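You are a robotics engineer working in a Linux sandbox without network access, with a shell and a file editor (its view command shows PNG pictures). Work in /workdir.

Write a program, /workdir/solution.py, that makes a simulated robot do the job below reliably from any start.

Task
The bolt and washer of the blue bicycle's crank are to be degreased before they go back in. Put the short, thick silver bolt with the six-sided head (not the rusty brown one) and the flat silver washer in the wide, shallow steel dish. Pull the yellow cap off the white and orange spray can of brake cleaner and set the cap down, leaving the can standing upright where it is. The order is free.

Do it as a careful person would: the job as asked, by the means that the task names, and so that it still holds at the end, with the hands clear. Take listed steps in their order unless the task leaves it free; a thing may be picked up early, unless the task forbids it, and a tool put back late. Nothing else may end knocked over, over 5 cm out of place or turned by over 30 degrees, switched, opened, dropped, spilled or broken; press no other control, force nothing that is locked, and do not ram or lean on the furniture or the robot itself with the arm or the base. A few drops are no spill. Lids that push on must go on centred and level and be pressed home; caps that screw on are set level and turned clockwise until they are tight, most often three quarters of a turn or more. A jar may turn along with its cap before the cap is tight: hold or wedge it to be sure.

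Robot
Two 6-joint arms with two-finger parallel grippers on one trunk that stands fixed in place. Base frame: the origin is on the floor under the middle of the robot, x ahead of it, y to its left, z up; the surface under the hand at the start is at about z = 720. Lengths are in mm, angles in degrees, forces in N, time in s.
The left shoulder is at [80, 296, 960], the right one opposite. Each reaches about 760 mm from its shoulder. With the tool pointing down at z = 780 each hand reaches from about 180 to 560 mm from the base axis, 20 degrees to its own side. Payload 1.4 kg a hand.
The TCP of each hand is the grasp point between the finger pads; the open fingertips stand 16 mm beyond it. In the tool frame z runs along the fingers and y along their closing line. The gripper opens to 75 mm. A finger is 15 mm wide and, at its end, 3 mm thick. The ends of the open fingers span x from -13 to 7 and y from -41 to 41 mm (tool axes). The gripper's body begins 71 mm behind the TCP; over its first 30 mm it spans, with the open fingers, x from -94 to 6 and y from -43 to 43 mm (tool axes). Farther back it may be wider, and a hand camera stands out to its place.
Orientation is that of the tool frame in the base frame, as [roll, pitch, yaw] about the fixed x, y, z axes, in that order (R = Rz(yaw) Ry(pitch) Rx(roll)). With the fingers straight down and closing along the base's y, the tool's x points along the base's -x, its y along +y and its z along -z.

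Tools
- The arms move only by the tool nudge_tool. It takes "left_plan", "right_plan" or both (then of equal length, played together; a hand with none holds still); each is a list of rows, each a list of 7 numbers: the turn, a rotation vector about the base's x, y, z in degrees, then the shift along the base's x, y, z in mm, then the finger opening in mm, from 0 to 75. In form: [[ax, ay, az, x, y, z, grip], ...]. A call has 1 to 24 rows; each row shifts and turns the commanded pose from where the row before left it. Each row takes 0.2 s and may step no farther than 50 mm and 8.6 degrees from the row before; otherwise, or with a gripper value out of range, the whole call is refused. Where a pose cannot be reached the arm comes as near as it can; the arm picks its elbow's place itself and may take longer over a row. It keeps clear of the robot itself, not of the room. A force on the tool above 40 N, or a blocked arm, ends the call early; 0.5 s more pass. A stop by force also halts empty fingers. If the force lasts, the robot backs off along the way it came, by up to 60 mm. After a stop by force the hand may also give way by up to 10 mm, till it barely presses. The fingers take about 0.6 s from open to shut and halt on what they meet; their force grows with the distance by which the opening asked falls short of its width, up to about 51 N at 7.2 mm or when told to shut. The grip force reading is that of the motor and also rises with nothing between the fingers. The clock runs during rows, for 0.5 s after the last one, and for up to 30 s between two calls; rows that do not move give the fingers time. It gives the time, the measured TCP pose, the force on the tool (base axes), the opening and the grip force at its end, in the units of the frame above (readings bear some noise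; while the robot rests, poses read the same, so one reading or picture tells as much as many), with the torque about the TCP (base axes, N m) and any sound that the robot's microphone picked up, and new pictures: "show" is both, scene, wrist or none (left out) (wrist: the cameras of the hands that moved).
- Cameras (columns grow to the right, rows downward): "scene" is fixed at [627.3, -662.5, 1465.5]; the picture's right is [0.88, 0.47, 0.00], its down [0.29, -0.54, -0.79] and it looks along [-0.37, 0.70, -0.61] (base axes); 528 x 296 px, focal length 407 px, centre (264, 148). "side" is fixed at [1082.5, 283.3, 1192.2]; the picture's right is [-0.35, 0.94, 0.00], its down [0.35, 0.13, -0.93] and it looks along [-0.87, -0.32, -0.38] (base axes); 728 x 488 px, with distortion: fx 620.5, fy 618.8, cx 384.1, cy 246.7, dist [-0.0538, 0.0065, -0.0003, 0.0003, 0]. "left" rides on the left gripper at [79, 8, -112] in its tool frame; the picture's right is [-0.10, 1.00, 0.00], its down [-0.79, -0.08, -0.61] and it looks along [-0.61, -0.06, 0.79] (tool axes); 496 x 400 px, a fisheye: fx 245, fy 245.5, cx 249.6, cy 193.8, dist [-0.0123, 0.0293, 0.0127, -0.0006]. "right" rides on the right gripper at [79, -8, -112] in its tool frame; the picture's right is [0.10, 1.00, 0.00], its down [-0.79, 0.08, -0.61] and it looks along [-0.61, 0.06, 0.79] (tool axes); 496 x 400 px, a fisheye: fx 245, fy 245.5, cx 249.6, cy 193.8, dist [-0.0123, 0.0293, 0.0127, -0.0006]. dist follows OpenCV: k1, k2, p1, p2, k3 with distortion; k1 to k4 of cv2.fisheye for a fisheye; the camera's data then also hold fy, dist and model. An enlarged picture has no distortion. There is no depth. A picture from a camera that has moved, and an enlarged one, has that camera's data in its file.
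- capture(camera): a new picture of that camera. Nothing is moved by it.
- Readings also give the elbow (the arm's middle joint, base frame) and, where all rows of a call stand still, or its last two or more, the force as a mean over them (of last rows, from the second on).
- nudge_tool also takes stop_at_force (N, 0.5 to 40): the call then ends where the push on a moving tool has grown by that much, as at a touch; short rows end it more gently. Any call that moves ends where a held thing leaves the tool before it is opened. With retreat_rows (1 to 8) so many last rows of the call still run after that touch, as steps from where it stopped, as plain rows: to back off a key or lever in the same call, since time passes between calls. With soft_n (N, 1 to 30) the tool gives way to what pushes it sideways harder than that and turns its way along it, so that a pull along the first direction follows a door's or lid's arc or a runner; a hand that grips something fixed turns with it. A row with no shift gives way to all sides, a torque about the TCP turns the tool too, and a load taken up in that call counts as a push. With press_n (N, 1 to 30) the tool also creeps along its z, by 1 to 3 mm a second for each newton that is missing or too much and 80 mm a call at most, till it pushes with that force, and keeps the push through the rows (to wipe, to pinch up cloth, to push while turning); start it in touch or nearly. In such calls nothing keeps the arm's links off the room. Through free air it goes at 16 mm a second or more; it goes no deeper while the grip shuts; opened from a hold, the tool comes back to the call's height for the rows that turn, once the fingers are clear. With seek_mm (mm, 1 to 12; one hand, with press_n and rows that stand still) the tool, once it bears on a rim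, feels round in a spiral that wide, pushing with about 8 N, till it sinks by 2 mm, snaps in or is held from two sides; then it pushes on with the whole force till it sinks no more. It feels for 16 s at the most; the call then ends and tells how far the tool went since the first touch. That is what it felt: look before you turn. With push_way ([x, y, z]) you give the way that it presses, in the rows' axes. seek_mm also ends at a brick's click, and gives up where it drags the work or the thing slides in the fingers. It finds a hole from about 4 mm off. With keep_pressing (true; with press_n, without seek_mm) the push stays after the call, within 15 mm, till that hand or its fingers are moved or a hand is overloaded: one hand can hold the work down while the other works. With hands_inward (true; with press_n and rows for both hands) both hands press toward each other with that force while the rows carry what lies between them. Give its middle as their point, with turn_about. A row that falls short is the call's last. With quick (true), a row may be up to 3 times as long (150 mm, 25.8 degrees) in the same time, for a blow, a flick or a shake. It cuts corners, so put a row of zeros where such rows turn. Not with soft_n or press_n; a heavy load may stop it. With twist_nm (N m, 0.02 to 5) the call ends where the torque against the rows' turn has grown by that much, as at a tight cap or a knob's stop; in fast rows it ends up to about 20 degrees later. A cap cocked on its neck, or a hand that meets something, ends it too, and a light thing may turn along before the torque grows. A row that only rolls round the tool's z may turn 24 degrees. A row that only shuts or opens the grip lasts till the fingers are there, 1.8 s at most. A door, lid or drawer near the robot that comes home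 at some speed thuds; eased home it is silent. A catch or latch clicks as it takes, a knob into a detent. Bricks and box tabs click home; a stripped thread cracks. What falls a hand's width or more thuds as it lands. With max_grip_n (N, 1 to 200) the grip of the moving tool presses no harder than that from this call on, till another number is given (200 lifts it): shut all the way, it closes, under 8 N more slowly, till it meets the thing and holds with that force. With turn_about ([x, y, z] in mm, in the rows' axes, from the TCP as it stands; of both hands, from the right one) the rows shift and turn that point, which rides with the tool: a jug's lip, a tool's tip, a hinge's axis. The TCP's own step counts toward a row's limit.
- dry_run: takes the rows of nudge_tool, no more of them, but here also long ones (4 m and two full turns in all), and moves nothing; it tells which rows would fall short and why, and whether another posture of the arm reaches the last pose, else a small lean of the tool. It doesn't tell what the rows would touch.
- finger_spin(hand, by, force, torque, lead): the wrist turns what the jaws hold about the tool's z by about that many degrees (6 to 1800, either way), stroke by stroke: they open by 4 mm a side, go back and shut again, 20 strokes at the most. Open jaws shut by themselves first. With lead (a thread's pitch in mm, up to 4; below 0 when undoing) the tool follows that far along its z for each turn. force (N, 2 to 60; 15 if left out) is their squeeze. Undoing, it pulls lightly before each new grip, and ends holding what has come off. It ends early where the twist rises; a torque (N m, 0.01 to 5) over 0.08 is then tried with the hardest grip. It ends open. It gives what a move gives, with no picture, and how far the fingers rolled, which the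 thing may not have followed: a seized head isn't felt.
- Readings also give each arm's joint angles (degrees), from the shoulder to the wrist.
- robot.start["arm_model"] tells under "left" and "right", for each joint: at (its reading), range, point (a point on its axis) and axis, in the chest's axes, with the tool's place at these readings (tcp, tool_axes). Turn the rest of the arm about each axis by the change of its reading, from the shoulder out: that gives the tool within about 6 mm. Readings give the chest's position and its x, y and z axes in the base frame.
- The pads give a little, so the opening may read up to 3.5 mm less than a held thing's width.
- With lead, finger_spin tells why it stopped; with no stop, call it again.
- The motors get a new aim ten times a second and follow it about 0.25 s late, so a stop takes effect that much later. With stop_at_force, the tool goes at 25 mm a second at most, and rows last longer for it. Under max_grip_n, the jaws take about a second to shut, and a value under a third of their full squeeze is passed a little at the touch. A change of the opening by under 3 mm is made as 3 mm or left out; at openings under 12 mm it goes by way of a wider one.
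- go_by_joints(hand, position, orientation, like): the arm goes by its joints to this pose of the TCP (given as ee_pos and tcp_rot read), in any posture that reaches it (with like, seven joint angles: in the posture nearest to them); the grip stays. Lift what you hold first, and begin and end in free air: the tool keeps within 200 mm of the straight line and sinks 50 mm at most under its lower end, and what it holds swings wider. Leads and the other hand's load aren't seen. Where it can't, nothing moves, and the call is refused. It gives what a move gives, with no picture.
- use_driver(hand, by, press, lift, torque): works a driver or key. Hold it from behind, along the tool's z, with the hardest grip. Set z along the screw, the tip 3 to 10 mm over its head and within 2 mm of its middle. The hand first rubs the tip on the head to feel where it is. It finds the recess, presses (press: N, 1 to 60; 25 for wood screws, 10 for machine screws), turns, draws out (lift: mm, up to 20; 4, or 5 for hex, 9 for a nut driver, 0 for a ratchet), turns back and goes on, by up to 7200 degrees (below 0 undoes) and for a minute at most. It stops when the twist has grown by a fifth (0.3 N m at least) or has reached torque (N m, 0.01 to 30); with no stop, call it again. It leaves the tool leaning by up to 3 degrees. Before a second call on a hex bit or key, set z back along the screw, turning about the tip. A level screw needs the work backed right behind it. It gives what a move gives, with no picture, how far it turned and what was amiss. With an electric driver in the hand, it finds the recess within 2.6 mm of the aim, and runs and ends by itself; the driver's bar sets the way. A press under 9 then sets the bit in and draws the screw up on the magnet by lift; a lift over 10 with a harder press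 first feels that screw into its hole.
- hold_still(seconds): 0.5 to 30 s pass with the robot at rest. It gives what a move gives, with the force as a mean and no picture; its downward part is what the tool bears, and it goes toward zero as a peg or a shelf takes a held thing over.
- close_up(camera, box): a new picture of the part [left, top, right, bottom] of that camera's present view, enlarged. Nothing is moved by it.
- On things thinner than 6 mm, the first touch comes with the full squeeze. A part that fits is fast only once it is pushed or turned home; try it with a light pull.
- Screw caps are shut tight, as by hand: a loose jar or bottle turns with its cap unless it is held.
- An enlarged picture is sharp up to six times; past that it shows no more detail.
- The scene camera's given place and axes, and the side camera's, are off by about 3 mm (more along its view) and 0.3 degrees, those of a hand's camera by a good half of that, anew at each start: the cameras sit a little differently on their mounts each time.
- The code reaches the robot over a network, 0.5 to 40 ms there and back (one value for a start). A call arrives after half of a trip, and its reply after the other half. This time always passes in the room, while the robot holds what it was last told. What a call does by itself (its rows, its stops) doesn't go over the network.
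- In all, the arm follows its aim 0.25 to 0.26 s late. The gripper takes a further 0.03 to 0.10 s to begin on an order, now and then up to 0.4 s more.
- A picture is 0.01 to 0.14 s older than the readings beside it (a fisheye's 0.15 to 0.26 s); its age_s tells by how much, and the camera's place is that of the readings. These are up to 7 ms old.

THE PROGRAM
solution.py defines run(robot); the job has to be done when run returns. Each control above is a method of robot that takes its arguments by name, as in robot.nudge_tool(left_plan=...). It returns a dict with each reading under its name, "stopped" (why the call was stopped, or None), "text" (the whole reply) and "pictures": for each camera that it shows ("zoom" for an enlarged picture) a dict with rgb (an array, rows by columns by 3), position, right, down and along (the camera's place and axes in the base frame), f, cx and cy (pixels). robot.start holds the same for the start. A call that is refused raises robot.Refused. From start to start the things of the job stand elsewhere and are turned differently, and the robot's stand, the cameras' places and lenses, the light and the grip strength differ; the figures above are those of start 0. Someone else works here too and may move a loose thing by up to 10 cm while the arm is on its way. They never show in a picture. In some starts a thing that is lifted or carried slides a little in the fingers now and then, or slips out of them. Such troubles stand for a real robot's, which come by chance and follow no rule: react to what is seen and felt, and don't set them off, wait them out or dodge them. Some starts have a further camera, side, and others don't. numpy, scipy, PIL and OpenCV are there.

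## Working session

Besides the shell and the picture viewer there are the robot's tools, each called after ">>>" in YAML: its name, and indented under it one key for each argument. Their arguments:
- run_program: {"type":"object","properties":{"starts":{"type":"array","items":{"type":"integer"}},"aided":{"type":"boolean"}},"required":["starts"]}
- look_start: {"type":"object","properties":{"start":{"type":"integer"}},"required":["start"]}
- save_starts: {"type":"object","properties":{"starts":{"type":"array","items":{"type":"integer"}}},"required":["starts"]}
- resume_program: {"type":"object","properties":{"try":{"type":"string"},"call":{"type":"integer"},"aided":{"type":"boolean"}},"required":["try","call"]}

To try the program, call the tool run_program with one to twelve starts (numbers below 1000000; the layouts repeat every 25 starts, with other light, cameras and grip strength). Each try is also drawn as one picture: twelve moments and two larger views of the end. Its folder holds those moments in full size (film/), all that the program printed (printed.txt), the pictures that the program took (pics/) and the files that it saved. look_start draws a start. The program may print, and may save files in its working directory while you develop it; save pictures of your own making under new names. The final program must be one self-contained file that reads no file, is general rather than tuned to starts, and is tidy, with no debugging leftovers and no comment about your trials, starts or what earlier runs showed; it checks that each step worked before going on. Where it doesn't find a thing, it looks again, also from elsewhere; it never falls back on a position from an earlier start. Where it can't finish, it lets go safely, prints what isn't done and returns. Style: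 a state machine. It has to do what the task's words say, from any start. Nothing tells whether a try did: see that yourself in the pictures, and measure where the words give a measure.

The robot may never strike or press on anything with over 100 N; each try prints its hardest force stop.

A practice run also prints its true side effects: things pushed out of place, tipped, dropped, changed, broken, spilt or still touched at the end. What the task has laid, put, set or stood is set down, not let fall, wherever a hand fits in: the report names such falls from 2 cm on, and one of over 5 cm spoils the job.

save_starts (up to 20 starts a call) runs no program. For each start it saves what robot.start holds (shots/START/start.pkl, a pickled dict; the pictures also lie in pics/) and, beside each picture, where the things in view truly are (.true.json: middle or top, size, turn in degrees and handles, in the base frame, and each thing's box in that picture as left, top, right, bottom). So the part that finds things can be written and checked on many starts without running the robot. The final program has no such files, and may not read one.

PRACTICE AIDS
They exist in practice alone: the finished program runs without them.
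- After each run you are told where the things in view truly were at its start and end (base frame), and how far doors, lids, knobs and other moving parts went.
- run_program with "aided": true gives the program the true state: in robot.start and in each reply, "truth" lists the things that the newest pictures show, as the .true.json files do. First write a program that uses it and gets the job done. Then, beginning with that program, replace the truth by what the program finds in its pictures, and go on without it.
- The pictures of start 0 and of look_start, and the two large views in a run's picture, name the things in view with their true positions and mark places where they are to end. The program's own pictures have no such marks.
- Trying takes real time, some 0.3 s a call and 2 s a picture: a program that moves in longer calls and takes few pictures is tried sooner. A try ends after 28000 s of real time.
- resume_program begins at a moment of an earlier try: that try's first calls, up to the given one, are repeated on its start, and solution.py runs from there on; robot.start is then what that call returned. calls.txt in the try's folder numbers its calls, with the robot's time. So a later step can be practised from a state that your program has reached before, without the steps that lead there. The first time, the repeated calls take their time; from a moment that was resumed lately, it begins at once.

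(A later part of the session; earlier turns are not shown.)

```bash
cd /workdir && cat parts/40_arm.py parts/50_rig.py parts/55_room.py
```

```text
# ---------------------------------------------------------------------------------- the arms

FINGER_PROFILE = ((16, -5, 3), (8, -12, 5), (-2, -21, 7), (-13, -31, 12), (-25, -42, 18),
                  (-36, -55, 23), (-45, -72, 28), (-52, -94, 29))
HAND_BALLS = np.array(
    [(x, y, z, 0) for x in np.linspace(-94, 7, 7) for y in np.linspace(-45, 45, 7) for z in (-55, -82)]
    + [(-88, 0, -98, 16), (-44, 0, -95, 32), (-44, 0, -120, 32), (88, 0, -120, 19)]
    + [(x, 0, -121, 8) for x in (0, 20, 40, 60)], float)


def finger_points(opening, side):
    """Points on one finger in the tool frame; its profile gives (z, least x, thickness)."""
    return np.array([(x, side * (opening / 2 + y), z) for z, least, thick in FINGER_PROFILE
                     for x in np.linspace(least, 7, int((7 - least) / 14) + 2) for y in (0, thick)])


def hand_parts(opening):
    palm = HAND_BALLS[HAND_BALLS[:, 3] == 0, :3]
    stem = np.vstack([circle(32, 12) + (-44, 0, z) for z in (-82, -100, -130, -160)])
    fingers = [finger_points(opening, side) for side in (-1, 1)]
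    return [palm, stem] + [f[f[:, 2] >= -13] for f in fingers] + [f[f[:, 2] <= -13] for f in fingers]


def hand_balls(opening):
    """Balls (x, y, z, radius) that hold the hand, the fingers last, in the tool frame."""
    fingers = np.vstack([finger_points(opening, side) for side in (-1, 1)])
    return np.vstack([HAND_BALLS, np.pad(fingers, ((0, 0), (0, 1)))])


def pinching(point, heading, tilt, depth):
    """Stances in which the lowest depth mm of the fingers stand on either side of a point."""
    x, z = np.mgrid[-21:6.6:0.25, -2:16.1:0.25]
    blade = x >= np.interp(z, *np.array(FINGER_PROFILE)[::-1, :2].T)
    sin, cos = (f(np.radians(tilt))[:, None] for f in (np.sin, np.cos))
    ahead, up = z[blade] * sin - x[blade] * cos, -z[blade] * cos - x[blade] * sin
    low = up < up.min(1, keepdims=True) + depth
    stances = np.column_stack([np.tile(point, (len(tilt), 1)), heading, tilt])
    return shifted(stances, ahead=-(ahead * low).sum(1) / low.sum(1), up=-up.min(1))


class Kinematics:
    """A six-joint arm: a turntable, three pitch joints, then the wrist's yaw and roll."""

    JOINTS = [0, 1, 3, 4, 5, 6]
    SQUARE = np.array([0.0, 0.0, 90.0, 0.0, 90.0, 0.0])

    def __init__(self, model, chest):
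        self.at = np.array(model["at"])[self.JOINTS]
        self.limits = np.array(model["range"])[self.JOINTS]
        self.pivots = np.array(model["point"])[self.JOINTS] + chest
        self.axes = np.array(model["axis"])[self.JOINTS]
        self.tool = pose(Rotation.from_matrix(np.array(model["tool_axes"]).T).as_matrix(),
                         np.array(model["tcp"]) + chest)
        links = self.links(self.SQUARE[None])[:, 0]
        pivots = np.array([carry(link, pivot[None])[0] for link, pivot in zip(links, self.pivots)])
        axes = np.einsum("nij,nj->ni", links[:, :3, :3], self.axes)
        flat = pivots[:, 0] + 1j * pivots[:, 2]
        self.base = pivots[0, :2]
        self.shoulder = flat[1] - self.base[0]
        self.upper, self.fore = flat[2] - flat[1], flat[3] - flat[2]
        self.wrist_length = pivots[4, 0] - pivots[3, 0]
        self.wrist = carry(np.linalg.inv(links[5] @ self.tool), np.r_[pivots[4, :2], pivots[5, 2]][None])
        self.signs = np.sign([axes[0, 2], axes[1, 1], axes[2, 1], axes[3, 1], axes[4, 2], axes[5, 0]])

    def links(self, joints):
        frame, frames = np.eye(4), []
        for pivot, axis, change in zip(self.pivots, self.axes, (joints - self.at).T):
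            rotation = turn(change[:, None] * axis)
            frame = frame @ pose(rotation, pivot - rotation @ pivot)
            frames.append(frame)
        return np.array(frames)

    def forward(self, joints):
        return self.links(joints)[5] @ self.tool

    def levers(self, joints):
        """The TCP's motion (m) for each radian of each joint."""
        links = self.links(joints[None])[:, 0]
        pivots = carry(links, self.pivots[:, None])[:, 0]
        axes = np.einsum("nij,nj->ni", links[:, :3, :3], self.axes)
        return np.cross(axes, (links[5] @ self.tool)[:3, 3] - pivots) / 1000

    def inverse(self, frames):
        """The joints for these tool poses, the mm of reach to spare, and balls that hold the arm."""
        wrist = carry(frames, self.wrist)[:, 0]
        outward = wrist[:, 0] - self.base[0] + 1j * (wrist[:, 1] - self.base[1])
        swing = np.angle(outward)
        local = np.swapaxes(turn(np.outer(np.degrees(swing), [0, 0, 1])), 1, 2) @ frames[:, :3, :3]
        pitch, yaw = np.arctan2(-local[:, 2, 2], local[:, 0, 2]), np.arcsin(np.clip(local[:, 1, 2], -1, 1))
        roll = np.arctan2(local[:, 1, 0], local[:, 1, 1])
        forward = np.exp(-1j * pitch)
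        hand = abs(outward) + 1j * wrist[:, 2]
        span = hand - self.wrist_length * forward - self.shoulder
        upper, fore = abs(self.upper), abs(self.fore)
        cosine = (upper ** 2 + abs(span) ** 2 - fore ** 2) / (2 * upper * abs(span))
        elbow = upper * np.exp(1j * (np.angle(span) + np.arccos(np.clip(cosine, -1, 1))))
        first, second = -np.angle(elbow / self.upper), -np.angle((span - elbow) / self.fore)
        angles = np.column_stack([swing, first, second - first, pitch - second, yaw, roll])
        middles = [hand, hand + 45j * forward, hand - self.wrist_length * forward / 2]
        middles += [self.shoulder + elbow + share * (span - elbow) for share in (1, 0.8, 0.6, 0.4, 0.2, 0)]
        middles = np.column_stack(middles)
        level = middles.real * np.exp(1j * swing)[:, None]
        radii = np.broadcast_to([38.0, 44.0, 42.0, 50.0] + [42.0] * 5, level.shape)
        balls = np.stack([level.real + self.base[0], level.imag + self.base[1], middles.imag, radii], -1)
        return self.SQUARE + self.signs * np.degrees(angles), upper + fore - abs(span), balls


class Arm:
    """One arm: its readings, what the pictures tell of their error, and its moves."""

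    PRIOR = np.r_[[3.0] * 6, [0.4] * 3, 6.0, 6.0, 1.5]
    STIFFNESS = np.array([80.0, 80.0, 80.0, 10.0, 10.0, 10.0])
    PIVOT = pose(np.eye(3), [450.0, 0.0, TABLE])

    def __init__(self, rig, name):
        start = rig.robot.start
        self.rig, self.name, self.side = rig, name, 1 if name == "left" else -1
        self.model = Kinematics(start["arm_model"][name], np.array(start["chest position"]))
        self.mount = np.linalg.inv(self.reading) @ View(start["pictures"][name]).pose
        self.offsets, self.frame = np.zeros(6), np.eye(4)
        self.sightings = []
        self.aim, self.grip = self.modelled, OPEN
        self.load = np.zeros((0, 4))

    @property
    def reading(self):
        angles = self.rig.state[self.name + "_tcp_rot"]
        return pose(Rotation.from_euler("xyz", angles, degrees=True).as_matrix(),
                    self.rig.state[self.name + "_ee_pos"])

    @property
    def width(self):
        return self.rig.state[self.name + "_gripper_width"]

    @property
    def holds(self):
        return self.grip == 0 and self.width > 1.0

    @property
    def joints(self):
        return self.model.inverse(self.reading[None])[0][0]

    @property
    def modelled(self):
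        return self.model.forward(self.joints[None])[0]

    @property
    def pose(self):
        return self.frame @ self.model.forward(self.joints[None] + self.offsets)[0]

    @property
    def stance(self):
        return pose_stance(self.pose)

    def learn(self, true_pose):
        """Fit the joints' offsets to all sightings, and make the newest one hold exactly."""
        self.sightings.append((self.joints, true_pose))
        joints, seen = (np.array(column) for column in zip(*self.sightings))

        def misfit(errors):
            frame = moved(self.PIVOT, errors[6:]) @ np.linalg.inv(self.PIVOT)
            expected = frame @ self.model.forward(joints + errors[:6])
            return np.r_[(expected - seen)[:, :3, 3].ravel(), 4 * turn_between(seen, expected).ravel(),
                         errors / self.PRIOR]

        self.offsets = least_squares(misfit, np.r_[self.offsets, np.zeros(6)], loss="soft_l1").x[:6]
        self.frame = true_pose @ np.linalg.inv(self.model.forward(joints[-1:] + self.offsets)[0])

    def remount(self, error):
        """Take the camera to sit elsewhere on the hand, by this much in the tool frame."""
        self.mount = pose(np.eye(3), error) @ self.mount
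        if self.sightings:
            self.sightings = [(joints, seen @ pose(np.eye(3), -error)) for joints, seen in self.sightings]
            self.frame = self.pose @ pose(np.eye(3), -error) @ np.linalg.inv(self.pose) @ self.frame

    def solve(self, frames):
        """For true poses: the joints to ask for, how far they are from any limit, the arm's balls."""
        joints, reach, balls = self.model.inverse(np.linalg.inv(self.frame) @ frames)
        joints = joints - self.offsets
        spare = np.minimum(joints - self.model.limits[:, 0], self.model.limits[:, 1] - joints).min(1)
        balls[..., :3] = carry(self.frame, balls[..., :3])
        return joints, np.minimum(spare, reach / 2), balls

    def balls(self, frames, opening):
        """Balls that hold the arm, the hand and its load at these poses, and the joints' leeway."""
        _, leeway, arm = self.solve(frames)
        hand = np.vstack([hand_balls(opening), self.load])
        radii = np.broadcast_to(hand[:, 3:], (len(frames), len(hand), 1))
        return np.concatenate([arm, np.dstack([carry(frames, hand[:, :3]), radii])], 1), leeway

    def rows(self, start, joints, step):
        """Rows that lead from a pose, given as the readings do, through these postures."""
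        rows = []
        for frame in self.model.forward(joints):
            change = np.r_[turn_between(start, frame), frame[:3, 3] - start[:3, 3]]
            count = int(max(np.linalg.norm(change[:3]) / 7, np.linalg.norm(change[3:]) / step)) + 1
            rows += [np.r_[change / count, self.grip].tolist()] * count
            start = frame
        return rows

    def still(self, count):
        return [[0.0] * 6 + [float(self.grip)]] * count

    def play(self, rows, **options):
        for first in range(0, len(rows), 24):
            self.rig.nudge({self: rows[first:first + 24]}, **options)

    def move(self, stances, step=30.0):
        self.play(self.rows(self.aim, self.solve(stance_pose(np.atleast_2d(stances)))[0], step) + self.still(1))

    def creep(self, stance, way=-UP, beyond=0.0):
        """Close in on the stance along a way, or pass it by beyond; tell whether the hand met something.

        The steps never turn back, so the joints' friction stays on one side, and each of them
        takes up a part of the error across the way.
        """
        goal, distances = stance_pose(stance), []
        for _ in range(40):
            here = self.pose
            error, twist = goal[:3, 3] - here[:3, 3], turn_between(here, goal)
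            distances.append(error @ way)
            trace("creep", self.name, error, twist)  #DBG
            if distances[-1] + beyond < 0.8:
                return False
            if len(distances) > 3 and distances[-4] - distances[-1] < 1.2:
                return True
            ahead = min(np.clip(distances[-1] / 3, 2.5, 8.0), max(distances[-1] + beyond, 1.5))
            across = error - distances[-1] * way
            change = np.r_[0.5 * twist * (abs(twist) > 0.8), ahead * way + 0.6 * across]
            self.play(self.rows(self.modelled, self.solve(moved(here, change)[None])[0], 5.0) + self.still(1))
        raise Trouble(f"the {self.name} hand does not get to its place")

    def strain(self, joints, force):
        """Push with a force from this posture, by asking each soft joint as far beyond it as that takes."""
        asked = joints + np.degrees(self.model.levers(joints) @ force / self.STIFFNESS)
        asked = np.clip(asked, self.model.limits[:, 0] + 1, self.model.limits[:, 1] - 1)
        self.play(self.rows(self.aim, asked[None], 10.0) + self.still(1))

        if opening != self.grip:
            self.grip = opening
            self.play(self.still(3))

    def take(self, points, grasp):
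        """Count these points as the hand's load; grasp is the pose in which it gripped them."""
        self.load = np.pad(carry(np.linalg.inv(grasp), points), ((0, 0), (0, 1)))

    def let_go(self, opening):
        """Stop pressing, open the fingers and tell where the load is."""
        place = carry(self.pose, self.load[:, :3]).mean(0) if len(self.load) else self.pose[:3, 3]
        self.load = self.load[:0]
        self.strain(self.joints, np.zeros(3))
        self.set_grip(opening)
        return place


class Rig:
    """The robot with its newest readings, its two arms and its cameras."""

    def __init__(self, robot):
        self.robot, self.state = robot, dict(robot.start)
        self.scene = View(robot.start["pictures"]["scene"])
        self.left, self.right = Arm(self, "left"), Arm(self, "right")
        self.arms = (self.left, self.right)
        self.scene_error = np.zeros(6)
        self.map = None

    def other(self, arm):
        return self.left if arm is self.right else self.right

    def nudge(self, plans, **options):
        """Play rows for one arm or both, and keep track of the poses that they command."""
        reply = self.robot.nudge_tool(**{arm.name + "_plan": rows for arm, rows in plans.items()}, **options)
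        self.state.update(reply)
        for arm, rows in plans.items():
            for row in rows:
                arm.aim = moved(arm.aim, np.array(row[:6]))
            if reply["stopped"]:
                arm.aim = arm.modelled
        if reply["stopped"]:
            raise Trouble(f"a move was stopped: {reply['stopped']}")

    def enlarge(self, camera, box):
        return View(self.robot.close_up(camera=camera, box=box)["pictures"]["zoom"])

    def scene_view(self):
        view = View(self.robot.capture(camera="scene")["pictures"]["scene"])
        view.pose = moved(view.pose, self.scene_error)
        return view

    def scene_tiles(self, area, zoom, height=0.0):
        points = grid(area, 8, TABLE + height).reshape(-1, 3)
        tiles = [self.enlarge("scene", box) for box in tile_boxes(self.scene, points, zoom)]
        for tile in tiles:
            tile.pose = moved(tile.pose, self.scene_error)
        return tiles

    @staticmethod
    def as_hand_view(arm, view, border):
        view.pose = arm.pose @ arm.mount
        view.hide([carry(arm.pose, part) for part in hand_parts(arm.width)], border)
        return view

    def locate(self, arm, view):
        """Learn from a picture of its camera where the hand truly is; tell whether that worked."""
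        self.as_hand_view(arm, view, 5)
        located = (bool(arm.sightings) and self.map.locate(view, True)) or self.map.locate(view, False)
        seen = view.pose @ np.linalg.inv(arm.mount)
        trace("locate", arm.name, located, seen[:3, 3], seen[:3, 3] - arm.pose[:3, 3], turn_between(arm.pose, seen))  #DBG
        if located:
            arm.learn(seen)
        return located

    def look(self, arm):
        view = View(self.robot.capture(camera=arm.name)["pictures"][arm.name])
        view.located = self.locate(arm, view)
        return view

    def hand_tiles(self, arm, view, area, zoom):
        """Enlarged pictures of the part of the area that the hand's camera sees well."""
        points = grid(area, 8).reshape(-1, 3)
        points = points[(view.pixel_size(points) < 2.2) & (unit(points - view.place) @ view.pose[:3, 2] > 0.6)]
        return [self.as_hand_view(arm, self.enlarge(arm.name, box), 8) for box in tile_boxes(view, points, zoom)]

    def fingertip_view(self, arm):
        view = View(self.robot.start["pictures"][arm.name])
        view.pose = arm.mount
        tips = view.project(np.array([[x, y, 16.0] for x in (-12, 24) for y in (-52, 52)]))
        view = self.enlarge(arm.name, np.r_[tips.min(0), tips.max(0)].astype(int).tolist())
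        view.pose = arm.mount
        return view


# ---------------------------------------------------------------------------------- planning

CHEST = np.array([[-150.0, -410.0, 850.0], [115.0, 410.0, 922.0]])
STANCE_SCALE = np.array([1.0, 1.0, 1.0, 2.0, 2.5])
BODY = 9 + len(HAND_BALLS)


def ball_gaps(first, second):
    """For each set of balls in first, its least gap to the balls of second."""
    gaps = cdist(first[..., :3].reshape(-1, 3), second[:, :3]) - second[:, 3]
    return (gaps.min(1).reshape(first.shape[:2]) - first[..., 3]).min(1)


def coarse(balls):
    """Fewer and larger balls that hold an arm and its hand."""
    small = balls[:, 3] == 0
    _, index = np.unique(np.round(balls[small, :3] / 25), axis=0, return_index=True)
    return np.vstack([balls[~small], balls[small][index] + (0, 0, 0, 8)])


def between(first, second, step=12.0):
    count = int(np.linalg.norm((second - first) * STANCE_SCALE) / step) + 1
    return np.linspace(first, second, count + 1)[1:]


class Room:
    """What stands on the top, how clear of it a stance is, and ways through it."""

    POSTS = {"can": (CAN_RADIUS, CAP_FOOT + CAP_HEIGHT), "cap": (CAN_RADIUS, CAP_HEIGHT), "bolt": (14.0, BOLT_HEIGHT)}
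    FOOTPRINTS = {"can": CAN_RADIUS, "cap": CAN_RADIUS, "dish": DISH_RADIUS, "bolt": 14.0, "washer": 14.0}

    def __init__(self, rig):
        self.rig, self.things, self.capped = rig, {}, True
        self.random = np.random.default_rng(0)

    def shape_of(self, name):
        return DISH if name == "dish" else CAN if self.capped else BARE_CAN

    def unclaimed(self, places, margin=0.0):
        """Which of the places lie by that margin away from all known things."""
        free = np.ones(places.shape[:-1], bool)
        for name, thing in self.things.items():
            free &= apart(places, thing.place) > self.FOOTPRINTS[name] + margin
        return free

    def unobstructed(self, view, name):
        """The view without the parts in which the arms or the can may hide the named thing."""
        view, bodies = copy.copy(view), []
        view.free = view.free.copy()
        if view.fisheye is None:
            corners = np.vstack([np.eye(3), -np.eye(3)])
            for arm in self.rig.arms:
                balls = arm.solve(arm.pose[None])[2][0]
                bodies += [np.vstack([ball[:3] + ball[3] * corners for ball in pair]) for pair in itertools.pairwise(balls)]
                bodies += [carry(arm.pose, part) for part in hand_parts(arm.width)]
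        if name != "can" and "can" in self.things:
            can = self.things["can"]
            if view.shows(can.place, 50) and apart(can.place, view.place) < apart(self.things[name].place, view.place):
                bodies.append(CAN.points(can))
        view.hide(bodies, 2)
        return view

    def clearance(self, arm, stances, opening, working_on=None, alone=False):
        """The least gap (mm) between the arm and anything else, and the joints' leeway (degrees).

        While a hand works on something, its fingers and its load may touch that and the top.
        """
        balls, leeway = arm.balls(stance_pose(np.atleast_2d(stances)), opening)
        x, y, z, radius = np.moveaxis(balls, -1, 0)
        strict = np.arange(x.shape[1]) < (BODY if working_on else np.inf)
        unknown = np.maximum(abs(y) - 430, x - 740) + radius > 0
        gaps = np.where(strict, z - radius - TABLE - np.where(unknown, 80, 8), np.inf)
        for name, thing in self.things.items():
            out = np.hypot(x - thing.place[0], y - thing.place[1])
            if name == "dish":
                height = np.minimum(z - TABLE, DISH_HEIGHT)
                wall = np.interp(height, [DISH_FLOOR, DISH_HEIGHT], [DISH_FLOOR_RADIUS, DISH_RADIUS])
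                gaps = np.minimum(gaps, np.hypot(out - wall, z - TABLE - height) - radius - 2)
            elif name in self.POSTS:
                beside, above = out - self.POSTS[name][0], z - TABLE - self.POSTS[name][1]
                gap = np.where(np.minimum(beside, above) > 0, np.hypot(beside, above), np.maximum(beside, above))
                gaps = np.minimum(gaps, np.where(strict | (name != working_on), gap - radius, np.inf))
        outside = np.maximum(CHEST[0] - balls[..., :3], balls[..., :3] - CHEST[1]).max(-1) - radius
        gaps = np.minimum(gaps, outside).min(1)
        if not alone:
            other = self.rig.other(arm)
            gaps = np.minimum(gaps, ball_gaps(balls, coarse(other.balls(other.pose[None], other.width)[0][0])) - 10)
        return gaps, leeway

    def merit(self, arm, stances, opening, working_on, approach):
        """How good the stances are to work in, with these (ahead, up) steps free; below 0 is unusable."""
        merit = np.full(len(stances), -np.inf)
        usable = arm.solve(stance_pose(stances))[1] > 4
        if usable.any():
            gaps, leeway = np.min([self.clearance(arm, shifted(stances[usable], ahead=ahead, up=up), opening,
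                                                  working_on, alone=True)
                                   for ahead, up in [(0, 0), *approach]], 0)
            value = 100 + 2 * np.minimum(gaps, 22) + 1.5 * np.minimum(leeway, 14)
            wrist = abs(arm.solve(stance_pose(stances[usable]))[0][:, 4:] - (90, 0))
            merit[usable] = np.where((gaps > 5) & (leeway > 4), value - 0.08 * wrist.sum(1), -np.inf)
        return merit

    def route(self, arm, goal):
        """Stances that lead the arm to the goal clear of everything; a load is kept low."""
        ends, opening = np.array([arm.stance, goal], float), arm.width
        end_gaps, end_leeway = self.clearance(arm, ends, opening)

        def passable(stances, margin):
            gaps, leeway = self.clearance(arm, stances, opening)
            away = cdist(stances * STANCE_SCALE, ends * STANCE_SCALE)
            return ((gaps > np.minimum(margin, (end_gaps - 2 + 0.15 * away).min(1)))
                    & (leeway > np.minimum(4, (end_leeway - 1 + 0.02 * away).min(1))))

        for margin, count in ((18, 0), (18, 250), (12, 500), (7, 900)):
            nodes = self.waypoints(ends, count)
            nodes = np.vstack([ends, nodes[passable(nodes, margin)]]) if count else ends
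            cost = cdist(nodes * STANCE_SCALE, nodes * STANCE_SCALE) + 15
            if len(arm.load):
                height = np.maximum(nodes[:, 2] - ends[:, 2].max(), 0)
                cost *= 1 + (height[:, None] + height) / 40
            checked = set()
            for _ in range(400):
                total, before = dijkstra(cost, indices=0, return_predecessors=True)
                if np.isinf(total[1]):
                    break
                path = [1]
                while path[0]:
                    path.insert(0, before[path[0]])
                for leg in itertools.pairwise(path):
                    if leg not in checked and not passable(between(*nodes[list(leg)]), margin).all():
                        cost[leg] = cost[leg[::-1]] = np.inf
                        break
                    checked.add(leg)
                else:
                    trace("route", arm.name, margin, count, nodes[path].round().tolist())  #DBG
                    return np.vstack([between(a, b, 24.0) for a, b in itertools.pairwise(nodes[path])])
        raise Trouble(f"the {arm.name} hand has no clear way")

    def waypoints(self, ends, count):
        shares = self.random.random((count, 1))
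        nodes = ends[0] + shares * (ends[1] - ends[0]) + self.random.normal(size=(count, 5)) * (80, 70, 0, 25, 12)
        nodes[:, 2] += self.random.choice([0, 0, 30, 70, 130, 190], count)
        lifted = [shifted(end, ahead=-back, up=up) for end in ends for back in (0, 60) for up in (25, 60, 120, 180)]
        return np.vstack([nodes, *lifted])
```

```bash
cd /workdir && cat parts/60_job.py
```

```text
# ---------------------------------------------------------------------------------- the job

LOOKOUTS = ((300, 300, 965, 0, 10), (330, 150, 965, -20, 15), (450, 220, 965, -10, 30))
FURTHER_LOOKOUTS = ((540, 170, 965, -60, 40), (400, 380, 965, 15, 20), (250, 170, 965, -40, 0))
REST = (290, 400, 985, 0, 5)
CRUISE = TABLE + 225
PART_OPENING = 38.0
HOLD_HEIGHT, HOLD_TILT, HOLD_BACK, PULL_HEIGHT = 100.0, 78.0, 7.0, 146.0
SHAPES = {shape.name: shape for shape in (CAN, DISH, WASHER, BOLT, CAP)}
TASKS = {"washer": "the washer is not in the dish", "bolt": "the bolt is not in the dish",
         "cap": "the cap is not off the can and set down"}
MOST_TRIES, MOST_STEPS = 6, 300


def own(arm, stance):
    """A stance of the left arm, mirrored for the right one."""
    return np.array(stance, float) * (1, arm.side, 1, arm.side, 1)


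def fan(arm, point, turns, tilts):
    """Headings, turned by turns from the way the arm reaches out to the point, with all the tilts."""
    bearing = np.degrees(np.arctan2(*(point[:2] - arm.model.base)[::-1]))
    return (values.ravel() for values in np.meshgrid(bearing + np.asarray(turns, float), np.asarray(tilts, float)))


class Job:
    """The state machine: each state is a method that does one step and returns the next state."""

    def __init__(self, robot):
        self.rig = Rig(robot)
        self.room = Room(self.rig)
        self.things = self.room.things
        self.done, self.tries = set(), dict.fromkeys(TASKS, 0)
        self.task = self.arm = self.stance = self.holder = self.hold = None

    def run(self):
        state = self.calibrate
        for _ in range(MOST_STEPS):
            trace("STATE", state.__name__)  #DBG
            try:
                state = state()
            except (Trouble, self.rig.robot.Refused) as trouble:
                print(f"{state.__name__}: {trouble}")
                trace("TROUBLE", trouble)  #DBG
                state = self.recover
            if state is None:
                break
        for task in TASKS:
            if task not in self.done:
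                print("Not done:", TASKS[task])

    # ------------------------------------------------------------------ going and looking

    def go(self, arm, stance):
        arm.move(self.room.route(arm, stance))

    def rest(self, arm):
        if np.linalg.norm(arm.stance[:3] - own(arm, REST)[:3]) > 30:
            self.go(arm, own(arm, REST))

    def go_above(self, arm, stance, back=0.0):
        """Go over a stance at a height where nothing stands, wherever it may have been put."""
        options = np.array([shifted((*stance[:2], CRUISE, stance[3], min(stance[4] + more, 50)), ahead=-back - further)
                            for further in (0, 40, 80, 120) for more in (0, 10, 20, 30)])
        gaps, leeway = self.room.clearance(arm, options, arm.width)
        self.go(arm, options[np.argmax((gaps > 15) & (leeway > 4))])

    def track(self, name, views):
        """Follow a large thing that someone may have moved."""
        shape, place = self.room.shape_of(name), self.things[name].place
        views = [self.room.unobstructed(view, name) for view in views]
        found, share = follow(views, shape, place, 12)
        trace("track", name, found, share)  #DBG
        if found.fit < shape.least_fit and share > 0.5:
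            guess = best_fit(views, shape, around(place, 130), 1)
            other, share = follow(views, shape, guess.place, 12)
            trace("track elsewhere", name, guess, other, share)  #DBG
            found = other if other.fit > found.fit + 0.1 else found
        if found.fit >= shape.least_fit:
            self.things[name] = found

    def watch(self, arm):
        """Take new pictures, and bring the places of the hand, the can and the dish up to date."""
        view = self.rig.look(arm)
        views = [view] * view.located + [self.rig.scene_view()]
        for name in ("can", "dish"):
            if name in self.things:
                self.track(name, views)
        keep("watch", views=views, things=dict(self.things), poses=[(a.pose, a.width) for a in self.rig.arms])  #DBG
        return view

    def spot(self, view):
        """Find the part with the hand's camera and aim at it; tell whether it lies as it was planned."""
        shape, before = SHAPES[self.task], self.things[self.task]
        views = self.rig.hand_tiles(self.arm, view, around(before.place, 9), 3)
        found = fit_shape(views, shape, before.place, 14, 1)
        trace("spot", shape.name, found, len(views))  #DBG
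        keep("spot", views=views, found=found, name=shape.name)  #DBG
        if found.fit < shape.least_fit:
            raise Trouble(f"the {shape.name} is not where it was")
        self.things[self.task] = found
        self.stance[:3] += found.place - before.place
        return np.linalg.norm(found.place - before.place) < 12 and found.axis @ before.axis > 0.9

    def seek(self, wide, close):
        """Search the pictures for all things whose places are not known; tell whether none is left."""
        for name, views in (("can", wide), ("dish", wide), ("washer", close), ("bolt", close)):
            if name not in self.things and views:
                found = best_fit(views, SHAPES[name], WORK_AREA, 3, self.room.unclaimed)
                trace("seek", name, found, len(views))  #DBG
                if found.fit >= SHAPES[name].least_fit:
                    self.things[name] = found
        return all(name in self.things for name in ("can", "dish", "washer", "bolt"))

    # ------------------------------------------------------------------ states: getting to know the room

    def calibrate(self):
        """Map the top, and find the errors of the cameras' mounts and of the joints' readings."""
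        rig = self.rig
        tiles = rig.scene_tiles(WORK_AREA, 3)
        rig.map = TableMap(tiles)
        for arm in rig.arms:
            self.go(arm, own(arm, LOOKOUTS[0]))
        views = [view for view in map(rig.look, rig.arms) if view.located]
        if views:
            rig.scene_error = rig.map.scene_error(rig.scene, views)
            for tile in tiles:
                tile.pose = moved(tile.pose, rig.scene_error)
            rig.map = TableMap(tiles)
        for arm in rig.arms:
            arm.sightings.clear()
        tips = {arm: [] for arm in rig.arms}
        for stance, arm in itertools.product(LOOKOUTS, rig.arms):
            self.go(arm, own(arm, stance))
            view = rig.look(arm)
            tips[arm].append(rig.fingertip_view(arm))
            if view.located:
                rig.map.add(view)
        for arm in rig.arms:
            trace("mount", arm.name, mount_error(tips[arm], arm.mount, arm.width))  #DBG
            arm.remount(mount_error(tips[arm], arm.mount, arm.width))
        return self.survey

    def survey(self):
        """Look over the top with both hands, from ever more places while something is missing."""
        rig, wide, close = self.rig, [], []
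        for count, stance in enumerate(LOOKOUTS[::-1] + FURTHER_LOOKOUTS, 1):
            for arm in rig.arms:
                self.go(arm, own(arm, stance))
                view = self.watch(arm)
                if view.located:
                    wide.append(view)
                    close += rig.hand_tiles(arm, view, WORK_AREA, 3)
            if count >= len(LOOKOUTS) and self.seek(wide + [rig.scene_view()], close):
                break
        return self.choose

    def choose(self):
        waiting = [task for task in TASKS if task not in self.done and self.tries[task] < MOST_TRIES]
        if not waiting:
            return self.finish
        self.task = waiting[0]
        self.tries[self.task] += 1
        if not all(name in self.things for name in (["can"] if self.task == "cap" else [self.task, "dish"])):
            self.tries[self.task] += 1
            return self.survey
        return self.plan_cap if self.task == "cap" else self.plan_pick

    # ------------------------------------------------------------------ states: picking up a small part

    def pinches(self, arm, part):
        """The stances in which the arm could pinch the part, with their merits."""
        heading, tilt = fan(arm, part.place, range(-90, 91, 10), range(0, 51, 5))
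        if self.task == "washer":
            above, depth = -1.0, 2.0
        elif part.axis[2] > 0.9:
            above, depth = 2.0, 7.0
        else:
            above, depth = -7.0, 9.0
        stances = pinching(part.place + above * UP, heading, tilt, depth)
        merits = self.room.merit(arm, stances, PART_OPENING, self.task, [(0, 32), (0, 100)])
        across = np.sin(np.radians(heading)) * part.axis[0] - np.cos(np.radians(heading)) * part.axis[1]
        return stances, merits - 40 * abs(across) - 0.012 * (tilt - 10) ** 2

    def plan_pick(self):
        """Choose the hand and its stance; one that also reaches the dish comes first."""
        options = []
        for arm in self.rig.arms:
            stances, merits = self.pinches(arm, self.things[self.task])
            ends, end_merits = self.settings(arm, self.dish_spots(), range(0, 51, 5))
            change = abs(stances[:, 4, None] - ends[:, 4])
            merits += np.where(change <= 25, end_merits - 0.5 * change, -np.inf).max(1).clip(min=60)
            options.append((merits.max(), arm, stances[merits.argmax()]))
            trace("option", arm.name, float(merits.max()), stances[merits.argmax()])  #DBG
        merit, self.arm, self.stance = max(options, key=lambda option: option[0])
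        if merit < 0:
            raise Trouble(f"no hand can get at the {self.task}")
        return self.approach_part

    def still_clear(self, arm, stance, opening, working_on):
        return self.room.clearance(arm, stance, opening, working_on, alone=True)[0][0] > 2

    def approach_part(self):
        arm = self.arm
        self.rest(self.rig.other(arm))
        arm.set_grip(PART_OPENING)
        if arm.stance[2] > CRUISE - 50 or apart(arm.stance, self.stance) > 80:
            self.go_above(arm, self.stance)
            self.watch(arm)
        for height in (100, 32):
            if not self.still_clear(arm, self.stance, PART_OPENING, self.task):
                return self.plan_pick
            self.go(arm, shifted(self.stance, up=height))
            if not self.spot(self.watch(arm)):
                return self.plan_pick
        return self.pinch_part

    def pinch_part(self):
        arm = self.arm
        arm.creep(shifted(self.stance, up=14))
        if not self.spot(self.rig.look(arm)):
            return self.plan_pick
        arm.creep(self.stance, beyond=8.0 if self.task == "washer" else 0.0)
        trace("down", arm.stance - self.stance)  #DBG
        arm.set_grip(0.0)
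        if not 10 < arm.width < 27:
            raise Trouble(f"the fingers missed the {self.task}")
        arm.take(SHAPES[self.task].points(self.things.pop(self.task)), stance_pose(self.stance))
        arm.move(shifted(self.stance, up=32), 8.0)
        return self.carry

    # ------------------------------------------------------------------ states: carrying and setting down

    def settings(self, arm, spots, tilts):
        """The stances in which the arm could set its load on these spots, with their merits."""
        heading, tilt = fan(arm, spots.mean(0), range(-75, 76, 15), tilts)
        stances = np.vstack([pinching(spot, heading, tilt, 4.0) for spot in spots])
        lowest = arm.balls(stance_pose(stances), arm.width)[0][:, BODY:, 2].min(1)
        stances[:, 2] += np.repeat(spots[:, 2], len(tilt)) - lowest
        opening = OPEN if self.task == "cap" else PART_OPENING
        return stances, self.room.merit(arm, stances, opening, self.task, [(0, 25), (0, 55)])

    def dish_spots(self):
        """Free places on the dish's floor."""
        spots = np.r_[self.things["dish"].place[:2], TABLE + DISH_FLOOR] + np.vstack([circle(16, 6), circle(30, 10)])
        for name in {"washer", "bolt"} & set(self.things):
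            spots = spots[apart(spots, self.things[name].place) > 30]
        return spots

    def bare_spots(self, near):
        """The best few places of bare top near a point, with what speaks against each."""
        spots = grid((220, 620, -400, 400), 20).reshape(-1, 3).astype(float)
        spots = spots[self.room.unclaimed(spots, 65)]
        roughness = self.rig.map.roughness(spots, 48 if self.task == "cap" else 36)
        costs = 600 * np.maximum(roughness - 0.16, 0) + 0.08 * apart(spots, near)
        best = np.argsort(costs)[:40]
        return spots[best], costs[best] - costs.min()

    def destination(self):
        """Where to set the load: a part in the dish, or else where the other hand can take it over."""
        arm, tilt = self.arm, self.stance[4]
        tilts = [value for value in tilt + np.arange(-35, 26, 5) if 0 <= value <= 60]
        if self.task != "cap":
            stances, merits = self.settings(arm, self.dish_spots(), [value for value in tilts if value >= tilt - 25])
            merits -= 0.5 * abs(stances[:, 4] - tilt) + 0.3 * apart(stances, self.things["dish"].place)
            if merits.max() > 0:
                return stances[merits.argmax()]
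        spots, costs = self.bare_spots(arm.stance if self.task == "cap" else np.array([340.0, -20.0 * arm.side]))
        stances, merits = self.settings(arm, spots, tilts)
        merits -= 1.5 * abs(stances[:, 4] - tilt) + np.repeat(costs, len(stances) // len(spots))
        if merits.max() < 0:
            raise Trouble(f"there is no place to set the {self.task} down")
        return stances[merits.argmax()]

    def carry(self):
        arm = self.arm
        self.watch(arm)
        goal, before = self.destination(), dict(self.things)
        trace("destination", goal)  #DBG
        self.go(arm, shifted(goal, up=45))
        self.watch(arm)
        if any(apart(thing.place, before[name].place) > 12 for name, thing in self.things.items()):
            return self.carry
        if not arm.holds:
            raise Trouble(f"the {self.task} slipped out of the fingers")
        self.stance = goal
        return self.set_down

    def set_down(self):
        arm = self.arm
        if not arm.creep(self.stance, beyond=15.0):
            raise Trouble(f"the {self.task} found no support")
        trace("down", arm.stance - self.stance)  #DBG
        self.things[self.task] = Found(arm.let_go(OPEN if self.task == "cap" else PART_OPENING), UP, 0.0)
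        arm.move(shifted(arm.stance, up=60), 10.0)
        return self.check_cap if self.task == "cap" else self.check_part

    def check_part(self):
        arm, place = self.arm, self.things[self.task].place
        views = self.rig.hand_tiles(arm, self.watch(arm), around(place, 15), 2.5)
        in_dish = apart(place, self.things["dish"].place) < DISH_FLOOR_RADIUS
        found = fit_shape(views, SHAPES[self.task].raised(DISH_FLOOR * in_dish), place, 22, 1)
        trace("check", self.task, in_dish, found, place)  #DBG
        keep("check", views=views, found=found, name=self.task)  #DBG
        self.things[self.task] = found
        if in_dish:
            self.done.add(self.task)
        return self.choose

    # ------------------------------------------------------------------ states: the cap

    def plan_cap(self):
        """Choose which hand holds the can and which pulls the cap; they must face each other."""
        can, options = self.things["can"].place, []
        angles = np.arange(40.0, 141.0, 4.0)
        for holder in self.rig.arms:
            puller = self.rig.other(holder)
            holds = np.array([(*can[:2], TABLE + HOLD_HEIGHT, -holder.side * angle, HOLD_TILT) for angle in angles])
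            holds = shifted(holds, ahead=-HOLD_BACK)
            hold_merits = self.room.merit(holder, holds, OPEN, "can", [(-35, 0), (-65, 0)])
            angle, tilt = (values.ravel() for values in np.meshgrid(angles, np.arange(35.0, 86.0, 5.0)))
            pulls = pinching(np.r_[can[:2], TABLE + PULL_HEIGHT], -puller.side * angle, tilt, 16.0)
            pull_merits = self.room.merit(puller, pulls, OPEN, "can", [(-35, 0), (-65, 0), (0, 55), (-65, 55)])
            skew = abs(angles[:, None] + angle - 180)
            merits = hold_merits[:, None] + pull_merits - 0.3 * abs(tilt - 50) - 0.08 * skew ** 2
            hold, pull = np.unravel_index(merits.argmax(), merits.shape)
            options.append((merits.max(), holder, holds[hold], pulls[pull]))
            trace("option", holder.name, float(merits.max()), holds[hold], pulls[pull])  #DBG
        merit, self.holder, self.hold, self.stance = max(options, key=lambda option: option[0])
        if merit < 0:
            raise Trouble("the hands cannot get at the can from two sides")
        self.arm = self.rig.other(self.holder)
        return self.approach_can

    def approach_can(self):
        before = self.things["can"].place
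        for arm, stance in ((self.holder, self.hold), (self.arm, self.stance)):
            arm.set_grip(OPEN)
            self.go_above(arm, stance, back=90)
            self.watch(arm)
        clear = self.still_clear(self.holder, shifted(self.hold, ahead=-65), OPEN, "can")
        if not clear or apart(self.things["can"].place, before) > 8:
            return self.plan_cap
        for stance in (self.hold, self.stance):
            stance[:3] += self.things["can"].place - before
        return self.hold_can

    def grip_can(self, arm, stance):
        """Slide the open fingers around the can or its cap, aiming by the hand's camera, and shut them."""
        self.go(arm, shifted(stance, ahead=-65))
        for short in (38, 0):
            view, place = self.rig.look(arm), self.things["can"].place
            found, _ = follow([view], CAN, place, 12, 0 if view.located else 10)
            trace("aim", arm.name, view.located, found, found.place - place)  #DBG
            keep("aim", views=[view], found=found)  #DBG
            if found.fit < CAN.least_fit:
                raise Trouble("the can is not where it was")
            goal = stance + np.r_[found.place - place, 0, 0]
            if arm.creep(shifted(goal, ahead=-short), level_way(stance)) and apart(arm.stance, goal) > short + 6:
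                raise Trouble(f"the {arm.name} hand met something on its way to the can")
        arm.set_grip(0.0)
        if not 58 < arm.width < 70:
            raise Trouble(f"the {arm.name} hand missed the can")

    def hold_can(self):
        self.grip_can(self.holder, self.hold)
        return self.grip_cap

    def grip_cap(self):
        self.grip_can(self.arm, self.stance)
        return self.pull_cap

    def pull_cap(self):
        """Pull ever harder, with the other hand pressing the can down as hard, till the cap gives."""
        arm, holder = self.arm, self.holder
        joints, holding, start = arm.joints, holder.joints, arm.pose
        for force in np.arange(3.0, 31.0, 1.5):
            holder.strain(holding, -(force + 1) * UP)
            arm.strain(joints, force * UP)
            if arm.pose[2, 3] > start[2, 3] + 8 + 0.4 * force:
                break
        else:
            raise Trouble("the cap does not come off")
        trace("pulled", force, arm.pose[:3, 3] - start[:3, 3])  #DBG
        cap = Found(np.r_[self.things["can"].place[:2], TABLE + CAP_FOOT + CAP_HEIGHT / 2], UP, 1.0)
        arm.take(CAP.points(cap), start)
        lifted = shifted(pose_stance(start), up=55)
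        arm.move([lifted, shifted(lifted, ahead=-65)], 10.0)
        self.room.capped = False
        return self.release_can

    def release_can(self):
        holder = self.holder
        holder.let_go(OPEN)
        holder.move(shifted(holder.stance, ahead=-65), 8.0)
        self.rest(holder)
        return self.carry

    def check_cap(self):
        self.rest(self.arm)
        self.done.add("cap")
        return self.choose

    # ------------------------------------------------------------------ states: trouble and the end

    def recover(self):
        raise SystemError("stop")

    def finish(self):
        for arm in self.rig.arms:
            self.rest(arm)


def run(robot):
    Job(robot).run()
```

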